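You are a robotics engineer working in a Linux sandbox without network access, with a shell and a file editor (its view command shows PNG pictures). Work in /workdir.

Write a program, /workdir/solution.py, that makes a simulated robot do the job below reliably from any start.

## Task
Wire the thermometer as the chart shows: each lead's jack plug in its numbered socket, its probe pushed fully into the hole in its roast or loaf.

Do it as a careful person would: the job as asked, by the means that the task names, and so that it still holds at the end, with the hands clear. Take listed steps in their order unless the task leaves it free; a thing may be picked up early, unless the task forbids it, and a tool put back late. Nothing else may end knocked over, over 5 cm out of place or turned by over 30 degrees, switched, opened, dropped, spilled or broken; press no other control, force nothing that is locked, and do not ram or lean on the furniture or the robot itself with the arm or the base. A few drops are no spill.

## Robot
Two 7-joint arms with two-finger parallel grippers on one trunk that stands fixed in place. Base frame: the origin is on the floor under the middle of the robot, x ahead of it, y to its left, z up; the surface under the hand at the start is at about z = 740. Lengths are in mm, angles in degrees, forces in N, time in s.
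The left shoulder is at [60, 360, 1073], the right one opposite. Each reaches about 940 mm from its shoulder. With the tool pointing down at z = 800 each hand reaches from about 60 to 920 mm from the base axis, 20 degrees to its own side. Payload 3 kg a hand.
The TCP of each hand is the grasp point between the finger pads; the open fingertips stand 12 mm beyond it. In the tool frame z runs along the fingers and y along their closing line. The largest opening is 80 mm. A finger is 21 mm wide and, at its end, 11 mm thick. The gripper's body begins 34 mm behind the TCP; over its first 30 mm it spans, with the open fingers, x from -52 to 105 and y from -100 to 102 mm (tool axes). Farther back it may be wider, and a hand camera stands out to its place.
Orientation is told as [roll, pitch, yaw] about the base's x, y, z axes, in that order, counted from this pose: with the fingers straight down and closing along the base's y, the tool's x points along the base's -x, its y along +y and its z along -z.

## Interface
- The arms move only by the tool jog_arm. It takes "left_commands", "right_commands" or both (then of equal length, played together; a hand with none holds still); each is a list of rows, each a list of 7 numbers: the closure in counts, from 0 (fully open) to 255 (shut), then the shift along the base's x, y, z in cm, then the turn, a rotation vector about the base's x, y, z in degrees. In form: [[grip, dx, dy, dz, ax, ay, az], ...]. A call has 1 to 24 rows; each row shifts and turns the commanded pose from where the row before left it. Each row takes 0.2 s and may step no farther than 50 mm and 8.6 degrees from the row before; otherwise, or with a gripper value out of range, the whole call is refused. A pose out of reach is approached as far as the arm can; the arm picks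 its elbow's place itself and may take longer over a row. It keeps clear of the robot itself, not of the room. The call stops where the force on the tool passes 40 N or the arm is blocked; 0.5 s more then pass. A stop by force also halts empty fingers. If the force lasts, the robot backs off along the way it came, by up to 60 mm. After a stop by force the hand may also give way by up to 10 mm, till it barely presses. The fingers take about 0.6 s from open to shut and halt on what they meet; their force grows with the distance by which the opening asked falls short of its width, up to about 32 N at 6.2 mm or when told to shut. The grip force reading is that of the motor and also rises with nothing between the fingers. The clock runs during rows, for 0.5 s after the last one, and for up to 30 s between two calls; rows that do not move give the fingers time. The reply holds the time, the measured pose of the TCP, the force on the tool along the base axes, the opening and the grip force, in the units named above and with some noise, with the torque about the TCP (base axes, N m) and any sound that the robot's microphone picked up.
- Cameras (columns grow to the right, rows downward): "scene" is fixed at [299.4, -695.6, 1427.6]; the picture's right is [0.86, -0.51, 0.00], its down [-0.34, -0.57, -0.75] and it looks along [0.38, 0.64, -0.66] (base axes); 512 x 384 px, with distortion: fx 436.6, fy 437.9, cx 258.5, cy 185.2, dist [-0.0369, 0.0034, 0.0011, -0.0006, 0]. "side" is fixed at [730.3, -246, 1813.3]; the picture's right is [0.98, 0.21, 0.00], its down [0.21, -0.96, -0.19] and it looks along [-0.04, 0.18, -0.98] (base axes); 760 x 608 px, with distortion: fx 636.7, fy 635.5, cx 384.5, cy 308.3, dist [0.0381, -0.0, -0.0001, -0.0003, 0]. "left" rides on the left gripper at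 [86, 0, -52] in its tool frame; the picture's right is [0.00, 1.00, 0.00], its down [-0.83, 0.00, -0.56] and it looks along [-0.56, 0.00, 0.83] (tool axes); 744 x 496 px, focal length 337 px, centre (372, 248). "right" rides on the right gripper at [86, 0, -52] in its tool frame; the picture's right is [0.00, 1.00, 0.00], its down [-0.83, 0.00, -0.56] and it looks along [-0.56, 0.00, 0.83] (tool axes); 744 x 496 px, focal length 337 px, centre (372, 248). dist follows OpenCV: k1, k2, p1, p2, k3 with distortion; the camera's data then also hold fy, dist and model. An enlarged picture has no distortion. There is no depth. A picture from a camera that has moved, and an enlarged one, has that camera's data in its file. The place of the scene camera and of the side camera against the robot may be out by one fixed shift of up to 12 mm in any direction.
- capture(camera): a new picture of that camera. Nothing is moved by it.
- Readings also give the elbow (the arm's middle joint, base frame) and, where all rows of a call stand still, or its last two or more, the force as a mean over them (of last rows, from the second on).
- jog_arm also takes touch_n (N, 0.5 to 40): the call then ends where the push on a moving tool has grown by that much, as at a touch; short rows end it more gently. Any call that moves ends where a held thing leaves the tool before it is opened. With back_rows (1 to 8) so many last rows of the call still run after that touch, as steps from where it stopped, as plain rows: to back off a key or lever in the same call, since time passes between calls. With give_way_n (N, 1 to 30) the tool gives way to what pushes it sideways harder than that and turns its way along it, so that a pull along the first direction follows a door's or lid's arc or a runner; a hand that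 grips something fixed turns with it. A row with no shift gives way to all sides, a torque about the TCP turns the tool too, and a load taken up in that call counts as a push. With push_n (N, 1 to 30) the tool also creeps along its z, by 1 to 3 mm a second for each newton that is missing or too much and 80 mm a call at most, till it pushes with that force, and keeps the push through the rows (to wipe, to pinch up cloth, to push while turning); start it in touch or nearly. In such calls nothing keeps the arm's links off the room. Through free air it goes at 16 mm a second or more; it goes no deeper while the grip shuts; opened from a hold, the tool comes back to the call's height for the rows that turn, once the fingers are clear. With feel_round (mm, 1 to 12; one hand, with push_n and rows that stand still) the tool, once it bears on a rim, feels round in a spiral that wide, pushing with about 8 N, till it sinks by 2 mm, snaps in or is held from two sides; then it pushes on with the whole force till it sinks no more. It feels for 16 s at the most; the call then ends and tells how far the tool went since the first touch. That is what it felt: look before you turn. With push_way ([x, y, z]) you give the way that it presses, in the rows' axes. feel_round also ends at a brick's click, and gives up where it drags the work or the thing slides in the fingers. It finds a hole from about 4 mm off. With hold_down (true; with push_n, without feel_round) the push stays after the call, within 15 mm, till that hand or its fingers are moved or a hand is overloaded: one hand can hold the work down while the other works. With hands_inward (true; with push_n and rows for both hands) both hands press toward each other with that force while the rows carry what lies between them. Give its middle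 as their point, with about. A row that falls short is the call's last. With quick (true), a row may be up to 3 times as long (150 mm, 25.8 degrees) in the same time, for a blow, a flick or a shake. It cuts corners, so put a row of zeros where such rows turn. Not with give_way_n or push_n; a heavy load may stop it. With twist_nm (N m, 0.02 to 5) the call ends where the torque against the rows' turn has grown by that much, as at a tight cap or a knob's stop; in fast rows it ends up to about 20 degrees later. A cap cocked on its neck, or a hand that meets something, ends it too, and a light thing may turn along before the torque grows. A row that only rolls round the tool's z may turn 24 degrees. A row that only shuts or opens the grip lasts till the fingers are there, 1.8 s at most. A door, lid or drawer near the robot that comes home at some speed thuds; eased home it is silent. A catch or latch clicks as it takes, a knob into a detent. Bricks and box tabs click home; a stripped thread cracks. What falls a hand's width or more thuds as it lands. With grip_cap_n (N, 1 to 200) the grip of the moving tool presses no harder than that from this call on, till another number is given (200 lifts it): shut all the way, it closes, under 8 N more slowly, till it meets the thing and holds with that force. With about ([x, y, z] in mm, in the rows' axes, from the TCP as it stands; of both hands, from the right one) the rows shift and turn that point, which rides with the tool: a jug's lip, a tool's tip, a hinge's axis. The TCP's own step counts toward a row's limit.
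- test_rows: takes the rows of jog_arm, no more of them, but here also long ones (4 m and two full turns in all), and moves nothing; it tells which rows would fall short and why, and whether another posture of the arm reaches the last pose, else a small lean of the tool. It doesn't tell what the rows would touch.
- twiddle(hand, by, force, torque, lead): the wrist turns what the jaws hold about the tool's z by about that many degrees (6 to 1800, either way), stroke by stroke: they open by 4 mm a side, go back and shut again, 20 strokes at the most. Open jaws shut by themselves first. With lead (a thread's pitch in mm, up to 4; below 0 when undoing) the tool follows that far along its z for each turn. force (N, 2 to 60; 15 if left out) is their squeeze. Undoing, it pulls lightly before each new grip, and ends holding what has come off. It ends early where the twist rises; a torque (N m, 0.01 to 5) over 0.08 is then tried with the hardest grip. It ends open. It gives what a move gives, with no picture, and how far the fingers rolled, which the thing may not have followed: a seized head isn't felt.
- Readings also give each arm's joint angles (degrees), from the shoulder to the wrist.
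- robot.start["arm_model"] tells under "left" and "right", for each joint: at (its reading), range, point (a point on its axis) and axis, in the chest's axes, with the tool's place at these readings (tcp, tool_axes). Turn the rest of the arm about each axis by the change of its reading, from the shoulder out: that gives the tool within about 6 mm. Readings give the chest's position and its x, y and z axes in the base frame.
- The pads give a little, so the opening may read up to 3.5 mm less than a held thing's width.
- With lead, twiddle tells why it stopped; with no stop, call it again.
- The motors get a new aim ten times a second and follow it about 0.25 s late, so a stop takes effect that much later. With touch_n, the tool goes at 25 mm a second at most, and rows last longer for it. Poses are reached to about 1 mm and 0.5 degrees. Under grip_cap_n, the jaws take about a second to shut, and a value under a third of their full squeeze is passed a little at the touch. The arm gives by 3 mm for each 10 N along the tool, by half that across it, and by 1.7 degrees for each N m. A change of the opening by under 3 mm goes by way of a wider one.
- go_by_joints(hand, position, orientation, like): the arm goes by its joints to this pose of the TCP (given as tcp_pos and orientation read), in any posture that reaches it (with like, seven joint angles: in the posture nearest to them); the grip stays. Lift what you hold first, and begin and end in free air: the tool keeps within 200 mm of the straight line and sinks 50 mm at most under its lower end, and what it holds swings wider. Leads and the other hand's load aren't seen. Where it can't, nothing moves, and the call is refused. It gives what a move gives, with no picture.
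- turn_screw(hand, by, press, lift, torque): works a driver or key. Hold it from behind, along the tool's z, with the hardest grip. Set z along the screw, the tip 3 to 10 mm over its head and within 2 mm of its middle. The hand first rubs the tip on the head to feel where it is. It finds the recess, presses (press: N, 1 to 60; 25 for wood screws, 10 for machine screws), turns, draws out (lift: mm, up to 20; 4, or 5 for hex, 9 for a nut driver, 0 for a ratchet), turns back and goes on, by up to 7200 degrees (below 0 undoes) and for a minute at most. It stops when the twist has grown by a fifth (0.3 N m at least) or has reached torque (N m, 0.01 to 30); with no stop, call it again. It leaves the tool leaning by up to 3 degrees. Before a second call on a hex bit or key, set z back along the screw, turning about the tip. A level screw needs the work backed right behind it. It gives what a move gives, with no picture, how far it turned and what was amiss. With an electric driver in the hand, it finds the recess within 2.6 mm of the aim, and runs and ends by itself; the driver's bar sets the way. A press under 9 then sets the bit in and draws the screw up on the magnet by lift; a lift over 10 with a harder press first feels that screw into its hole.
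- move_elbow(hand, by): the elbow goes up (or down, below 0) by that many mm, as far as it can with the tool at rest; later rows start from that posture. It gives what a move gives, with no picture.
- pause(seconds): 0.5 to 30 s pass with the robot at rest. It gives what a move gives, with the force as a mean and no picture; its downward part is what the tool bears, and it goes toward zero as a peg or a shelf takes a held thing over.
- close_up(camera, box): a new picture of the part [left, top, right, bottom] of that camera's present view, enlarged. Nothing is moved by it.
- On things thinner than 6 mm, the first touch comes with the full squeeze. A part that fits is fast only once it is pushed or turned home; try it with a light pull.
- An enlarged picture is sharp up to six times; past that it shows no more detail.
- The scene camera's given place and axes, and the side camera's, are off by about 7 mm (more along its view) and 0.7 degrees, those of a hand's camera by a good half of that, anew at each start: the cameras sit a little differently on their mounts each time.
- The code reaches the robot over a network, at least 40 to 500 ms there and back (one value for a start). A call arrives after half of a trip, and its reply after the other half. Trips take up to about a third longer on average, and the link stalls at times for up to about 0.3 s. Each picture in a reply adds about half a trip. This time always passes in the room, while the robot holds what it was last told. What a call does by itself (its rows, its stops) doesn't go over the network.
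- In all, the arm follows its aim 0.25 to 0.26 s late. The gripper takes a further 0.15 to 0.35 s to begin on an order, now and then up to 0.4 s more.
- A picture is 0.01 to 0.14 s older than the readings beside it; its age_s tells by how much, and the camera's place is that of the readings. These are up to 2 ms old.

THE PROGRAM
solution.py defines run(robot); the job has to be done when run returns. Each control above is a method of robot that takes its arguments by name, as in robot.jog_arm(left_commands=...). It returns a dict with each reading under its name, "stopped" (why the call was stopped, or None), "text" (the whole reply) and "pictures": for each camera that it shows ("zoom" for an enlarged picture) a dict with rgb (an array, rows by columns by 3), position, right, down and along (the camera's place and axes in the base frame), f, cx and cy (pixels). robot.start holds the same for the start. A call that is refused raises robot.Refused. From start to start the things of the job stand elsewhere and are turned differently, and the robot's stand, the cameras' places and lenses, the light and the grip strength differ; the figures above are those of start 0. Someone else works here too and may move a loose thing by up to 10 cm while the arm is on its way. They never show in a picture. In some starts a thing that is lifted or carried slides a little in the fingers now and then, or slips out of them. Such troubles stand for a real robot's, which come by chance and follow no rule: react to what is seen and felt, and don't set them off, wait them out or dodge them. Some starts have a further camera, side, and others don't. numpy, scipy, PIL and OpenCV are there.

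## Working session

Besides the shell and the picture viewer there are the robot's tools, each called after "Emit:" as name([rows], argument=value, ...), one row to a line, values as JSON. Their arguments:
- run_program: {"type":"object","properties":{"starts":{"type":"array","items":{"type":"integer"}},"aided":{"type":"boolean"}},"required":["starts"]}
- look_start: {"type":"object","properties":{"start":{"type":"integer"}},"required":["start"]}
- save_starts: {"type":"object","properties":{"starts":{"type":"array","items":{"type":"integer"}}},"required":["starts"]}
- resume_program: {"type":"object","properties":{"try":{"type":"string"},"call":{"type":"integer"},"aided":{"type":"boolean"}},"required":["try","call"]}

Start 0 reads:
time: 0.0
left_tcp_pos: [625.8, 190.8, 1098.3]
left_orientation: [0.0, 0.0, -0.1]
left_wrist_force: [-0.3, -0.8, -0.2]
left_torque: [-0.03, 0.0, -0.03]
left_gripper_width: 80.0
left_finger_force: 0.1
left_joint angles: [11.5, 6.4, 5.4, 106.4, -0.7, 67.2, 17.1]
left_elbow: [174.0, 330.3, 1375.0]
right_tcp_pos: [633.2, -268.0, 1056.6]
right_orientation: [0.0, -0.1, 0.0]
right_wrist_force: [0.3, -0.1, 0.3]
right_torque: [0.01, 0.0, 0.0]
right_gripper_width: 79.9
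right_finger_force: 0.0
right_joint angles: [4.5, 6.3, 4.8, 112.6, -0.6, 61.1, 9.5]
right_elbow: [175.7, -342.9, 1378.9]
chest position: [0.7, -0.2, 1073.7]
chest axes: [[1.0, 0.0, 0.0], [0.0, 1.0, 0.0], [0.0, 0.0, 1.0]]
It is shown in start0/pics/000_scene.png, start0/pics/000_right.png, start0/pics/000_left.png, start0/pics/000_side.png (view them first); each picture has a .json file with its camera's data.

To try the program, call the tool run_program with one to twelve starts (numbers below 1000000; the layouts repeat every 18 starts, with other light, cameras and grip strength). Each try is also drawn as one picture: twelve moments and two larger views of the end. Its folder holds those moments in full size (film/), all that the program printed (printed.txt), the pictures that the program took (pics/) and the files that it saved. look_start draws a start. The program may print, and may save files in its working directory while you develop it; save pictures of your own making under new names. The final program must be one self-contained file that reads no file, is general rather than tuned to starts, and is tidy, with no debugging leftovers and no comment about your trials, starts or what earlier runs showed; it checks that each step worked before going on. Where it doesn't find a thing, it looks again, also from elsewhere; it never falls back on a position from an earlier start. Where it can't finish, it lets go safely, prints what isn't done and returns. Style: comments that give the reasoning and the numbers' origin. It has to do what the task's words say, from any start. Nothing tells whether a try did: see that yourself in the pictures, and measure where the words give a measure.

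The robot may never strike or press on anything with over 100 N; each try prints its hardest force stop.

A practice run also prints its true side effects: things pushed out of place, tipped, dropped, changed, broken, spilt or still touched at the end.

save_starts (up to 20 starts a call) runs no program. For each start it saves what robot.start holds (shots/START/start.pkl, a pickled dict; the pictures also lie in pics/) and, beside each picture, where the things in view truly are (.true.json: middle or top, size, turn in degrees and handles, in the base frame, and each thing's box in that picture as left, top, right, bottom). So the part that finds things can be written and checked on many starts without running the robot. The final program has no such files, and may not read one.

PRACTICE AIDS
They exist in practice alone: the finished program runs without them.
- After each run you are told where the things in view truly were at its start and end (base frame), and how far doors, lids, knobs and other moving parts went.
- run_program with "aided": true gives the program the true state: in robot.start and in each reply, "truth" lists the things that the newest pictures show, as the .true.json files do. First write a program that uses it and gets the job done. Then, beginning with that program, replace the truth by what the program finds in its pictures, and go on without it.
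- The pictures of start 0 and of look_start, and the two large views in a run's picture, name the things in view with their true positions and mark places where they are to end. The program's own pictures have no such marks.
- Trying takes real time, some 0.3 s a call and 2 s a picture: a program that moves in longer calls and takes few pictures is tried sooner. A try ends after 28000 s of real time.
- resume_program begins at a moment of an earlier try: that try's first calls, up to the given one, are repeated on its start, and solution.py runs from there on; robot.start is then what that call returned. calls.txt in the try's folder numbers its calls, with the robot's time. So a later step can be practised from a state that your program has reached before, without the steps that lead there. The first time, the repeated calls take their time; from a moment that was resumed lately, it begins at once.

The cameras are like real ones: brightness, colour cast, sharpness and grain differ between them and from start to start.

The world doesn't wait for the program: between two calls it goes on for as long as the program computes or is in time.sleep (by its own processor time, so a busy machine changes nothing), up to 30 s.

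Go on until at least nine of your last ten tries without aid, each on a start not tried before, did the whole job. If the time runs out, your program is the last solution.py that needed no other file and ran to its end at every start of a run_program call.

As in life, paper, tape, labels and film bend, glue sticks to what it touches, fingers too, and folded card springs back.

```bash
cd /workdir; ls -laR . | head -50; cat start0/pics/*.json; nproc; free -g; python3 -V; pip list 2>/dev/null | head -50
```

```text
.:
total 16
drwxr-xr-x  4 agent agent 4096 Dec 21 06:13 .
drwxr-xr-x 22 root  root  4096 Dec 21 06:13 ..
drwxr-xr-x  2 agent agent 4096 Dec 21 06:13 pics
drwxr-xr-x  3 agent agent 4096 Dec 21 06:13 start0

./pics:
total 8
drwxr-xr-x 2 agent agent 4096 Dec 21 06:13 .
drwxr-xr-x 4 agent agent 4096 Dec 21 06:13 ..

./start0:
total 12
drwxr-xr-x 3 agent agent 4096 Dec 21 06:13 .
drwxr-xr-x 4 agent agent 4096 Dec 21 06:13 ..
drwxr-xr-x 2 agent agent 4096 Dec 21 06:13 pics

./start0/pics:
total 1828
drwxr-xr-x 2 agent agent   4096 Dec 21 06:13 .
drwxr-xr-x 3 agent agent   4096 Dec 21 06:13 ..
-rw-r--r-- 1 agent agent    193 Jan  1  1970 000_left.json
-rw-r--r-- 1 agent agent 447834 Jan  1  1970 000_left.png
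-rw-r--r-- 1 agent agent    195 Jan  1  1970 000_right.json
-rw-r--r-- 1 agent agent 461513 Jan  1  1970 000_right.png
-rw-r--r-- 1 agent agent    275 Jan  1  1970 000_scene.json
-rw-r--r-- 1 agent agent 320015 Jan  1  1970 000_scene.png
-rw-r--r-- 1 agent agent    270 Jan  1  1970 000_side.json
-rw-r--r-- 1 agent agent 607772 Jan  1  1970 000_side.png
{"position": [540.2, 190.5, 1149.5], "right": [-0.0004, 1.0, -0.0001], "down": [0.8269, 0.0005, 0.5624], "along": [0.5624, 0.0002, -0.8269], "f": 336.8, "cx": 372.0, "cy": 248.0, "age_s": 0.08}{"position": [548.0, -269.0, 1110.2], "right": [-0.0005, 1.0, 0.0008], "down": [0.8276, -0.0001, 0.5614], "along": [0.5614, 0.0009, -0.8276], "f": 336.8, "cx": 372.0, "cy": 248.0, "age_s": 0.093}{"position": [299.4, -695.6, 1427.6], "right": [0.8579, -0.5138, 0.0], "down": [-0.3416, -0.5704, -0.747], "along": [0.3838, 0.6409, -0.6648], "f": 436.6, "cx": 258.5, "cy": 185.2, "fy": 437.9, "dist": [-0.0369, 0.0034, 0.0011, -0.0006, 0], "model": "radial", "age_s": 0.105}{"position": [730.3, -246.0, 1813.3], "right": [0.9771, 0.2128, 0.0], "down": [0.2091, -0.96, -0.1863], "along": [-0.0397, 0.182, -0.9825], "f": 636.7, "cx": 384.5, "cy": 308.3, "fy": 635.5, "dist": [0.0381, -0.0, -0.0001, -0.0003, 0], "model": "radial", "age_s": 0.082}2
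               total        used        free      shared  buff/cache   available
Mem:               3           0           3           0           0           3
Swap:              0           0           0
Python 3.13.15
```

View /workdir/start0/pics/000_scene.png

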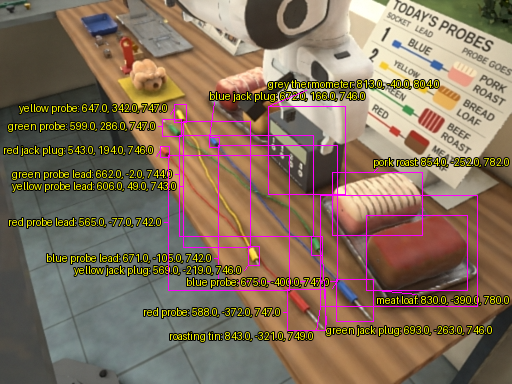

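View /workdir/start0/pics/000_right.png

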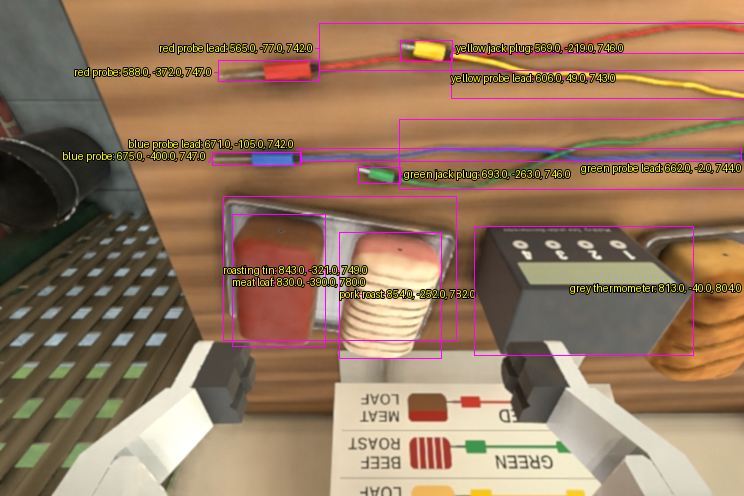

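View /workdir/start0/pics/000_left.png

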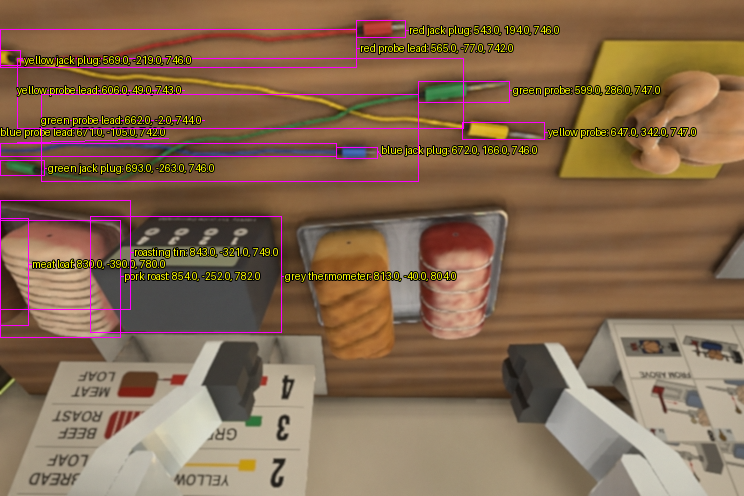

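View /workdir/start0/pics/000_side.png

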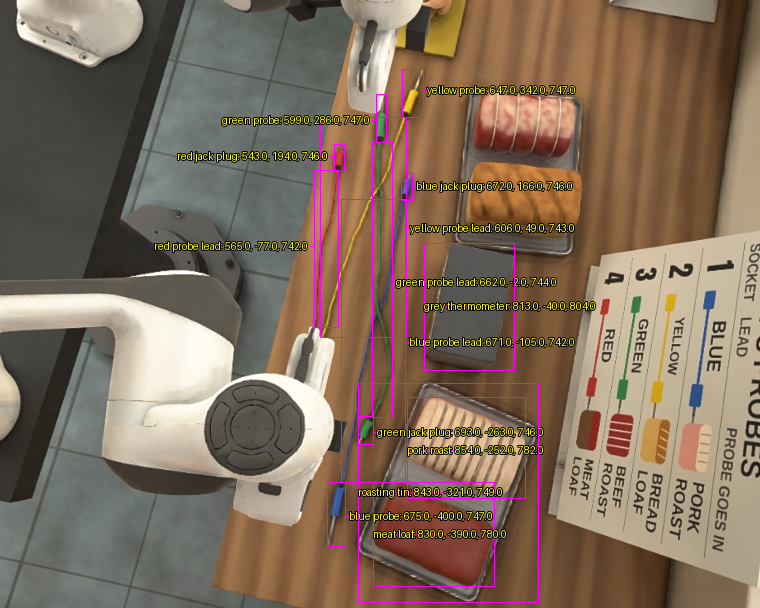

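Emit:
save_starts(starts=[0,1,2,3,4,5,6,7,8,9,10,11,12,13,14,15,16,17])

```text
shots/0: start.pkl, pics/000_scene.true.json, pics/000_right.true.json, pics/000_left.true.json, pics/000_side.true.json
shots/1: start.pkl, pics/000_scene.true.json, pics/000_right.true.json, pics/000_left.true.json, pics/000_side.true.json
shots/2: start.pkl, pics/000_scene.true.json, pics/000_right.true.json, pics/000_left.true.json, pics/000_side.true.json
shots/3: start.pkl, pics/000_scene.true.json, pics/000_right.true.json, pics/000_left.true.json, pics/000_side.true.json
shots/4: start.pkl, pics/000_scene.true.json, pics/000_right.true.json, pics/000_left.true.json, pics/000_side.true.json
shots/5: start.pkl, pics/000_scene.true.json, pics/000_right.true.json, pics/000_left.true.json, pics/000_side.true.json
shots/6: start.pkl, pics/000_scene.true.json, pics/000_right.true.json, pics/000_left.true.json, pics/000_side.true.json
shots/7: start.pkl, pics/000_scene.true.json, pics/000_right.true.json, pics/000_left.true.json, pics/000_side.true.json
shots/8: start.pkl, pics/000_scene.true.json, pics/000_right.true.json, pics/000_left.true.json, pics/000_side.true.json
shots/9: start.pkl, pics/000_scene.true.json, pics/000_right.true.json, pics/000_left.true.json, pics/000_side.true.json
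shots/10: start.pkl, pics/000_scene.true.json, pics/000_right.true.json, pics/000_left.true.json, pics/000_side.true.json
shots/11: start.pkl, pics/000_scene.true.json, pics/000_right.true.json, pics/000_left.true.json, pics/000_side.true.json
shots/12: start.pkl, pics/000_scene.true.json, pics/000_right.true.json, pics/000_left.true.json, pics/000_side.true.json
shots/13: start.pkl, pics/000_scene.true.json, pics/000_right.true.json, pics/000_left.true.json, pics/000_side.true.json
shots/14: start.pkl, pics/000_scene.true.json, pics/000_right.true.json, pics/000_left.true.json, pics/000_side.true.json
shots/15: start.pkl, pics/000_scene.true.json, pics/000_right.true.json, pics/000_left.true.json, pics/000_side.true.json
shots/16: start.pkl, pics/000_scene.true.json, pics/000_right.true.json, pics/000_left.true.json, pics/000_side.true.json
shots/17: start.pkl, pics/000_scene.true.json, pics/000_right.true.json, pics/000_left.true.json, pics/000_side.true.json
```

```bash
cd /workdir; ls shots/0 shots/0/pics; for c in scene right left side; do echo $c; cat shots/0/pics/000_$c.true.json; echo; done; python3 -c "
import pickle
s=pickle.load(open('shots/0/start.pkl','rb'))
for k,v in s.items():
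    if k=='pictures':
        for c,p in v.items(): print(c,{a:(b if a!='rgb' else b.shape) for a,b in p.items()})
    else: print(k,repr(v))
"; python3 -c "
import numpy, scipy, cv2, PIL; print(numpy.__version__, scipy.__version__, cv2.__version__, PIL.__version__)"; python3 -c "import matplotlib" ; python3 -c "import sklearn"; python3 -c "import torch"; python3 -c "import mujoco"; which gcc g++; fc-list | head
```

```text
shots/0:
pics
start.pkl

shots/0/pics:
000_left.json
000_left.png
000_left.true.json
000_right.json
000_right.png
000_right.true.json
000_scene.json
000_scene.png
000_scene.true.json
000_side.json
000_side.png
000_side.true.json
scene
{"time_s": 0.0, "things": [{"name": "blue probe lead", "centre": [671.0, -105.0, 742.0], "corners": [[675.0, -351.0, 746.0], [675.0, -351.0, 746.0], [672.0, 142.0, 746.0], [672.0, 142.0, 746.0]], "top_z": 746.0, "box": [218, 145, 337, 281]}, {"name": "blue jack plug", "centre": [672.0, 166.0, 746.0], "size": [12.0, 12.0, 50.0], "yaw": -179.0, "tilt": 90, "foot_top_z": [740.0, 752.0], "box": [209, 137, 219, 147]}, {"name": "blue probe", "centre": [675.0, -400.0, 747.0], "size": [14.0, 14.0, 100.0], "yaw": -1.0, "tilt": 90, "foot_top_z": [740.0, 754.0], "box": [336, 279, 373, 321]}, {"name": "yellow probe lead", "centre": [606.0, 49.0, 743.0], "corners": [[573.0, -196.0, 747.0], [641.0, 293.0, 746.0], [641.0, 293.0, 746.0], [573.0, -196.0, 747.0]], "top_z": 747.0, "box": [183, 121, 250, 247]}, {"name": "yellow jack plug", "centre": [569.0, -219.0, 746.0], "size": [12.0, 12.0, 50.0], "yaw": -103.0, "tilt": 89, "foot_top_z": [740.0, 753.0], "box": [248, 246, 259, 265]}, {"name": "yellow probe", "centre": [647.0, 342.0, 747.0], "size": [14.0, 14.0, 100.0], "yaw": -9.0, "tilt": 90, "foot_top_z": [740.0, 754.0], "box": [174, 104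, 186, 122]}, {"name": "green probe lead", "centre": [662.0, -2.0, 744.0], "corners": [[699.0, -239.0, 746.0], [699.0, -239.0, 746.0], [606.0, 238.0, 746.0], [606.0, 238.0, 746.0]], "top_z": 746.0, "box": [179, 135, 313, 236]}, {"name": "green jack plug", "centre": [693.0, -263.0, 746.0], "size": [12.0, 12.0, 50.0], "yaw": 169.0, "tilt": 90, "foot_top_z": [740.0, 752.0], "box": [311, 236, 322, 255]}, {"name": "green probe", "centre": [599.0, 286.0, 747.0], "size": [14.0, 14.0, 100.0], "yaw": 3.0, "tilt": 90, "foot_top_z": [740.0, 754.0], "box": [162, 119, 181, 136]}, {"name": "red probe lead", "centre": [565.0, -77.0, 742.0], "corners": [[584.0, -323.0, 746.0], [584.0, -323.0, 746.0], [545.0, 170.0, 746.0], [545.0, 170.0, 746.0]], "top_z": 746.0, "box": [168, 155, 289, 290]}, {"name": "red jack plug", "centre": [543.0, 194.0, 746.0], "size": [12.0, 12.0, 50.0], "yaw": -174.0, "tilt": 90, "foot_top_z": [740.0, 752.0], "box": [160, 146, 169, 157]}, {"name": "red probe", "centre": [588.0, -372.0, 747.0], "size": [14.0, 14.0, 100.0], "yaw": 4.0, "tilt": 90, "foot_top_z": [740.0, 754.0], "box": [287, 289, 325, 330]}, {"name": "pork roast", "centre": [854.0, -252.0, 782.0], "size": [110.0, 165.0, 77.0], "yaw": -101.0, "tilt": 0, "foot_top_z": [744.0, 821.0], "box": [332, 172, 422, 235]}, {"name": "meat loaf", "centre": [830.0, -390.0, 780.0], "size": [102.0, 170.0, 73.0], "yaw": -101.0, "tilt": 0, "foot_top_z": [744.0, 817.0], "box": [366, 215, 467, 290]}, {"name": "roasting tin", "centre": [843.0, -321.0, 749.0], "size": [290.0, 200.0, 18.0], "yaw": -101.0, "tilt": 0, "foot_top_z": [740.0, 758.0], "box": [320, 195, 477, 306]}, {"name": "grey thermometer", "centre": [813.0, -40.0, 804.0], "size": [170.0, 100.0, 128.0], "yaw": -90.0, "tilt": 0, "foot_top_z": [740.0, 868.0], "box":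 [268, 106, 345, 194]}]}
right
{"time_s": 0.0, "things": [{"name": "blue probe lead", "centre": [671.0, -105.0, 742.0], "corners": [[675.0, -351.0, 746.0], [675.0, -351.0, 746.0], [672.0, 142.0, 746.0], [672.0, 142.0, 746.0]], "top_z": 746.0, "box": [300, 148, 741, 161]}, {"name": "blue jack plug", "centre": [672.0, 166.0, 746.0], "size": [12.0, 12.0, 50.0], "yaw": -179.0, "tilt": 90, "foot_top_z": [740.0, 752.0]}, {"name": "blue probe", "centre": [675.0, -400.0, 747.0], "size": [14.0, 14.0, 100.0], "yaw": -1.0, "tilt": 90, "foot_top_z": [740.0, 754.0], "box": [212, 152, 301, 165]}, {"name": "yellow probe lead", "centre": [606.0, 49.0, 743.0], "corners": [[573.0, -196.0, 747.0], [641.0, 293.0, 746.0], [641.0, 293.0, 746.0], [573.0, -196.0, 747.0]], "top_z": 747.0, "box": [451, 53, 744, 98]}, {"name": "yellow jack plug", "centre": [569.0, -219.0, 746.0], "size": [12.0, 12.0, 50.0], "yaw": -103.0, "tilt": 89, "foot_top_z": [740.0, 753.0], "box": [400, 40, 452, 61]}, {"name": "yellow probe", "centre": [647.0, 342.0, 747.0], "size": [14.0, 14.0, 100.0], "yaw": -9.0, "tilt": 90, "foot_top_z": [740.0, 754.0]}, {"name": "green probe lead", "centre": [662.0, -2.0, 744.0], "corners": [[699.0, -239.0, 746.0], [699.0, -239.0, 746.0], [606.0, 238.0, 746.0], [606.0, 238.0, 746.0]], "top_z": 746.0, "box": [399, 119, 744, 189]}, {"name": "green jack plug", "centre": [693.0, -263.0, 746.0], "size": [12.0, 12.0, 50.0], "yaw": 169.0, "tilt": 90, "foot_top_z": [740.0, 752.0], "box": [358, 167, 400, 183]}, {"name": "green probe", "centre": [599.0, 286.0, 747.0], "size": [14.0, 14.0, 100.0], "yaw": 3.0, "tilt": 90, "foot_top_z": [740.0, 754.0]}, {"name": "red probe lead", "centre": [565.0, -77.0, 742.0], "corners": [[584.0, -323.0, 746.0], [584.0, -323.0, 746.0], [545.0, 170.0, 746.0], [545.0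, 170.0, 746.0]], "top_z": 746.0, "box": [319, 23, 744, 70]}, {"name": "red jack plug", "centre": [543.0, 194.0, 746.0], "size": [12.0, 12.0, 50.0], "yaw": -174.0, "tilt": 90, "foot_top_z": [740.0, 752.0]}, {"name": "red probe", "centre": [588.0, -372.0, 747.0], "size": [14.0, 14.0, 100.0], "yaw": 4.0, "tilt": 90, "foot_top_z": [740.0, 754.0], "box": [218, 60, 319, 81]}, {"name": "pork roast", "centre": [854.0, -252.0, 782.0], "size": [110.0, 165.0, 77.0], "yaw": -101.0, "tilt": 0, "foot_top_z": [744.0, 821.0], "box": [339, 232, 441, 358]}, {"name": "meat loaf", "centre": [830.0, -390.0, 780.0], "size": [102.0, 170.0, 73.0], "yaw": -101.0, "tilt": 0, "foot_top_z": [744.0, 817.0], "box": [232, 214, 325, 346]}, {"name": "roasting tin", "centre": [843.0, -321.0, 749.0], "size": [290.0, 200.0, 18.0], "yaw": -101.0, "tilt": 0, "foot_top_z": [740.0, 758.0], "box": [223, 196, 456, 340]}, {"name": "grey thermometer", "centre": [813.0, -40.0, 804.0], "size": [170.0, 100.0, 128.0], "yaw": -90.0, "tilt": 0, "foot_top_z": [740.0, 868.0], "box": [474, 226, 693, 355]}]}
left
{"time_s": 0.0, "things": [{"name": "blue probe lead", "centre": [671.0, -105.0, 742.0], "corners": [[675.0, -351.0, 746.0], [675.0, -351.0, 746.0], [672.0, 142.0, 746.0], [672.0, 142.0, 746.0]], "top_z": 746.0, "box": [0, 143, 336, 156]}, {"name": "blue jack plug", "centre": [672.0, 166.0, 746.0], "size": [12.0, 12.0, 50.0], "yaw": -179.0, "tilt": 90, "foot_top_z": [740.0, 752.0], "box": [336, 147, 377, 158]}, {"name": "blue probe", "centre": [675.0, -400.0, 747.0], "size": [14.0, 14.0, 100.0], "yaw": -1.0, "tilt": 90, "foot_top_z": [740.0, 754.0]}, {"name": "yellow probe lead", "centre": [606.0, 49.0, 743.0], "corners": [[573.0, -196.0, 747.0], [641.0, 293.0, 746.0], [641.0, 293.0, 746.0], [573.0, -196.0, 747.0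]], "top_z": 747.0, "box": [17, 58, 463, 128]}, {"name": "yellow jack plug", "centre": [569.0, -219.0, 746.0], "size": [12.0, 12.0, 50.0], "yaw": -103.0, "tilt": 89, "foot_top_z": [740.0, 753.0], "box": [0, 50, 20, 65]}, {"name": "yellow probe", "centre": [647.0, 342.0, 747.0], "size": [14.0, 14.0, 100.0], "yaw": -9.0, "tilt": 90, "foot_top_z": [740.0, 754.0], "box": [462, 122, 544, 139]}, {"name": "green probe lead", "centre": [662.0, -2.0, 744.0], "corners": [[699.0, -239.0, 746.0], [699.0, -239.0, 746.0], [606.0, 238.0, 746.0], [606.0, 238.0, 746.0]], "top_z": 746.0, "box": [41, 94, 418, 181]}, {"name": "green jack plug", "centre": [693.0, -263.0, 746.0], "size": [12.0, 12.0, 50.0], "yaw": 169.0, "tilt": 90, "foot_top_z": [740.0, 752.0], "box": [0, 160, 44, 175]}, {"name": "green probe", "centre": [599.0, 286.0, 747.0], "size": [14.0, 14.0, 100.0], "yaw": 3.0, "tilt": 90, "foot_top_z": [740.0, 754.0], "box": [418, 81, 509, 102]}, {"name": "red probe lead", "centre": [565.0, -77.0, 742.0], "corners": [[584.0, -323.0, 746.0], [584.0, -323.0, 746.0], [545.0, 170.0, 746.0], [545.0, 170.0, 746.0]], "top_z": 746.0, "box": [0, 29, 356, 67]}, {"name": "red jack plug", "centre": [543.0, 194.0, 746.0], "size": [12.0, 12.0, 50.0], "yaw": -174.0, "tilt": 90, "foot_top_z": [740.0, 752.0], "box": [356, 20, 405, 37]}, {"name": "red probe", "centre": [588.0, -372.0, 747.0], "size": [14.0, 14.0, 100.0], "yaw": 4.0, "tilt": 90, "foot_top_z": [740.0, 754.0]}, {"name": "pork roast", "centre": [854.0, -252.0, 782.0], "size": [110.0, 165.0, 77.0], "yaw": -101.0, "tilt": 0, "foot_top_z": [744.0, 821.0], "box": [0, 220, 120, 337]}, {"name": "meat loaf", "centre": [830.0, -390.0, 780.0], "size": [102.0, 170.0, 73.0], "yaw": -101.0, "tilt": 0, "foot_top_z": [744.0, 817.0], "box": [0, 218, 28,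 325]}, {"name": "roasting tin", "centre": [843.0, -321.0, 749.0], "size": [290.0, 200.0, 18.0], "yaw": -101.0, "tilt": 0, "foot_top_z": [740.0, 758.0], "box": [0, 200, 130, 309]}, {"name": "grey thermometer", "centre": [813.0, -40.0, 804.0], "size": [170.0, 100.0, 128.0], "yaw": -90.0, "tilt": 0, "foot_top_z": [740.0, 868.0], "box": [90, 216, 281, 332]}]}
side
{"time_s": 0.0, "things": [{"name": "blue probe lead", "centre": [671.0, -105.0, 742.0], "corners": [[675.0, -351.0, 746.0], [675.0, -351.0, 746.0], [672.0, 142.0, 746.0], [672.0, 142.0, 746.0]], "top_z": 746.0, "box": [341, 199, 405, 482]}, {"name": "blue jack plug", "centre": [672.0, 166.0, 746.0], "size": [12.0, 12.0, 50.0], "yaw": -179.0, "tilt": 90, "foot_top_z": [740.0, 752.0], "box": [401, 173, 412, 200]}, {"name": "blue probe", "centre": [675.0, -400.0, 747.0], "size": [14.0, 14.0, 100.0], "yaw": -1.0, "tilt": 90, "foot_top_z": [740.0, 754.0], "box": [327, 482, 345, 546]}, {"name": "yellow probe lead", "centre": [606.0, 49.0, 743.0], "corners": [[573.0, -196.0, 747.0], [641.0, 293.0, 746.0], [641.0, 293.0, 746.0], [573.0, -196.0, 747.0]], "top_z": 747.0, "box": [320, 117, 406, 337]}, {"name": "yellow jack plug", "centre": [569.0, -219.0, 746.0], "size": [12.0, 12.0, 50.0], "yaw": -103.0, "tilt": 89, "foot_top_z": [740.0, 753.0]}, {"name": "yellow probe", "centre": [647.0, 342.0, 747.0], "size": [14.0, 14.0, 100.0], "yaw": -9.0, "tilt": 90, "foot_top_z": [740.0, 754.0], "box": [402, 69, 423, 117]}, {"name": "green probe lead", "centre": [662.0, -2.0, 744.0], "corners": [[699.0, -239.0, 746.0], [699.0, -239.0, 746.0], [606.0, 238.0, 746.0], [606.0, 238.0, 746.0]], "top_z": 746.0, "box": [372, 142, 392, 417]}, {"name": "green jack plug", "centre": [693.0, -263.0, 746.0], "size": [12.0, 12.0, 50.0], "yaw": 169.0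, "tilt": 90, "foot_top_z": [740.0, 752.0], "box": [358, 416, 373, 444]}, {"name": "green probe", "centre": [599.0, 286.0, 747.0], "size": [14.0, 14.0, 100.0], "yaw": 3.0, "tilt": 90, "foot_top_z": [740.0, 754.0], "box": [376, 94, 386, 142]}, {"name": "red probe lead", "centre": [565.0, -77.0, 742.0], "corners": [[584.0, -323.0, 746.0], [584.0, -323.0, 746.0], [545.0, 170.0, 746.0], [545.0, 170.0, 746.0]], "top_z": 746.0, "box": [314, 170, 338, 327]}, {"name": "red jack plug", "centre": [543.0, 194.0, 746.0], "size": [12.0, 12.0, 50.0], "yaw": -174.0, "tilt": 90, "foot_top_z": [740.0, 752.0], "box": [334, 144, 344, 171]}, {"name": "red probe", "centre": [588.0, -372.0, 747.0], "size": [14.0, 14.0, 100.0], "yaw": 4.0, "tilt": 90, "foot_top_z": [740.0, 754.0]}, {"name": "pork roast", "centre": [854.0, -252.0, 782.0], "size": [110.0, 165.0, 77.0], "yaw": -101.0, "tilt": 0, "foot_top_z": [744.0, 821.0], "box": [407, 397, 525, 498]}, {"name": "meat loaf", "centre": [830.0, -390.0, 780.0], "size": [102.0, 170.0, 73.0], "yaw": -101.0, "tilt": 0, "foot_top_z": [744.0, 817.0], "box": [373, 482, 494, 586]}, {"name": "roasting tin", "centre": [843.0, -321.0, 749.0], "size": [290.0, 200.0, 18.0], "yaw": -101.0, "tilt": 0, "foot_top_z": [740.0, 758.0], "box": [358, 383, 538, 602]}, {"name": "grey thermometer", "centre": [813.0, -40.0, 804.0], "size": [170.0, 100.0, 128.0], "yaw": -90.0, "tilt": 0, "foot_top_z": [740.0, 868.0], "box": [424, 243, 514, 370]}]}
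stopped None
text 'time: 0.0\nleft_tcp_pos: [625.8, 190.8, 1098.3]\nleft_orientation: [0.0, 0.0, -0.1]\nleft_wrist_force: [-0.3, -0.8, -0.2]\nleft_torque: [-0.03, 0.0, -0.03]\nleft_gripper_width: 80.0\nleft_finger_force: 0.1\nleft_joint angles: [11.5, 6.4, 5.4, 106.4, -0.7, 67.2, 17.1]\nleft_elbow: [174.0, 330.3, 1375.0]\nright_tcp_pos: [633.2, -268.0, 1056.6]\nright_orientation: [0.0, -0.1, 0.0]\nright_wrist_force: [0.3, -0.1, 0.3]\nright_torque: [0.01, 0.0, 0.0]\nright_gripper_width: 79.9\nright_finger_force: 0.0\nright_joint angles: [4.5, 6.3, 4.8, 112.6, -0.6, 61.1, 9.5]\nright_elbow: [175.7, -342.9, 1378.9]\nchest position: [0.7, -0.2, 1073.7]\nchest axes: [[1.0, 0.0, 0.0], [0.0, 1.0, 0.0], [0.0, 0.0, 1.0]]'
time 0.0
left_tcp_pos [625.8, 190.8, 1098.3]
left_orientation [0.0, 0.0, -0.1]
left_wrist_force [-0.3, -0.8, -0.2]
left_torque [-0.03, 0.0, -0.03]
left_gripper_width 80.0
left_finger_force 0.1
left_joint angles [11.5, 6.4, 5.4, 106.4, -0.7, 67.2, 17.1]
left_elbow [174.0, 330.3, 1375.0]
right_tcp_pos [633.2, -268.0, 1056.6]
right_orientation [0.0, -0.1, 0.0]
right_wrist_force [0.3, -0.1, 0.3]
right_torque [0.01, 0.0, 0.0]
right_gripper_width 79.9
right_finger_force 0.0
right_joint angles [4.5, 6.3, 4.8, 112.6, -0.6, 61.1, 9.5]
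right_elbow [175.7, -342.9, 1378.9]
chest position [0.7, -0.2, 1073.7]
chest axes [[1.0, 0.0, 0.0], [0.0, 1.0, 0.0], [0.0, 0.0, 1.0]]
scene {'position': array([ 299.4, -695.6, 1427.6]), 'right': array([ 0.8579, -0.5138,  0.    ]), 'down': array([-0.3416, -0.5704, -0.747 ]), 'along': array([ 0.3838,  0.6409, -0.6648]), 'f': 436.6, 'cx': 258.5, 'cy': 185.2, 'fy': 437.9, 'dist': array([-0.0369,  0.0034,  0.0011, -0.0006,  0.    ]), 'model': 'radial', 'age_s': 0.105, 'rgb': (384, 512, 3)}
right {'position': array([ 548. , -269. , 1110.2]), 'right': array([-5.e-04,  1.e+00,  8.e-04]), 'down': array([ 8.276e-01, -1.000e-04,  5.614e-01]), 'along': array([ 0.5614,  0.0009, -0.8276]), 'f': 336.8, 'cx': 372.0, 'cy': 248.0, 'age_s': 0.093, 'rgb': (496, 744, 3)}
left {'position': array([ 540.2,  190.5, 1149.5]), 'right': array([-4.e-04,  1.e+00, -1.e-04]), 'down': array([8.269e-01, 5.000e-04, 5.624e-01]), 'along': array([ 5.624e-01,  2.000e-04, -8.269e-01]), 'f': 336.8, 'cx': 372.0, 'cy': 248.0, 'age_s': 0.08, 'rgb': (496, 744, 3)}
side {'position': array([ 730.3, -246. , 1813.3]), 'right': array([0.9771, 0.2128, 0.    ]), 'down': array([ 0.2091, -0.96  , -0.1863]), 'along': array([-0.0397,  0.182 , -0.9825]), 'f': 636.7, 'cx': 384.5, 'cy': 308.3, 'fy': 635.5, 'dist': array([ 0.0381, -0.    , -0.0001, -0.0003,  0.    ]), 'model': 'radial', 'age_s': 0.082, 'rgb': (608, 760, 3)}
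2.3.5 1.16.1 4.12.0 12.3.0Traceback (most recent call last):
  File "<string>", line 1, in <module>
    import matplotlib
ModuleNotFoundError: No module named 'matplotlib'
Traceback (most recent call last):
  File "<string>", line 1, in <module>
    import sklearn
ModuleNotFoundError: No module named 'sklearn'
Traceback (most recent call last):
  File "<string>", line 1, in <module>
    import torch
ModuleNotFoundError: No module named 'torch'
which: no gcc in (/usr/local/sbin:/usr/local/bin:/usr/sbin:/usr/bin:/sbin:/bin)
which: no g++ in (/usr/local/sbin:/usr/local/bin:/usr/sbin:/usr/bin:/sbin:/bin)
bash: fc-list: command not found
```

```bash
cd /workdir; mkdir -p dev view; python3 -c "
import pickle
s=pickle.load(open('shots/0/start.pkl','rb'))
print(s.keys())
import pprint
pprint.pprint(s.get('arm_model'))
"
cat > dev/mont.py <<'E'
import cv2, numpy as np, sys
def montage(imgs, cols, w=None, labels=None):
    out=[]
    w = w or imgs[0].shape[1]
    h = max(int(round(i.shape[0]*w/i.shape[1])) for i in imgs)
    for k,i in enumerate(imgs):
        j=cv2.resize(i,(w,int(round(i.shape[0]*w/i.shape[1]))),interpolation=cv2.INTER_AREA if w<i.shape[1] else cv2.INTER_CUBIC)
        t=np.zeros((h,w,3),np.uint8); t[:j.shape[0]]=j
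        if labels is not None:
            cv2.putText(t,str(labels[k]),(4,16),0,0.55,(0,0,0),3); cv2.putText(t,str(labels[k]),(4,16),0,0.55,(0,255,255),1)
        out.append(t)
    while len(out)%cols: out.append(np.zeros_like(out[0]))
    return np.vstack([np.hstack(out[r:r+cols]) for r in range(0,len(out),cols)])
if __name__=='__main__':
    o,cols,w=sys.argv[1],int(sys.argv[2]),int(sys.argv[3])
    fs=sys.argv[4:]
    cv2.imwrite(o,montage([cv2.imread(f) for f in fs],cols,w,['/'.join(f.split('/')[-3::2])[-28:] for f in fs]))
E
python3 dev/mont.py view/a.png 3 640 $(for i in 0 1 2 3 4 5 6 7 8; do echo shots/$i/pics/000_side.png; done)
python3 dev/mont.py view/b.png 3 640 $(for i in 9 10 11 12 13 14 15 16 17; do echo shots/$i/pics/000_side.png; done)

```

```text
dict_keys(['stopped', 'text', 'time', 'left_tcp_pos', 'left_orientation', 'left_wrist_force', 'left_torque', 'left_gripper_width', 'left_finger_force', 'left_joint angles', 'left_elbow', 'right_tcp_pos', 'right_orientation', 'right_wrist_force', 'right_torque', 'right_gripper_width', 'right_finger_force', 'right_joint angles', 'right_elbow', 'chest position', 'chest axes', 'pictures'])
None
```

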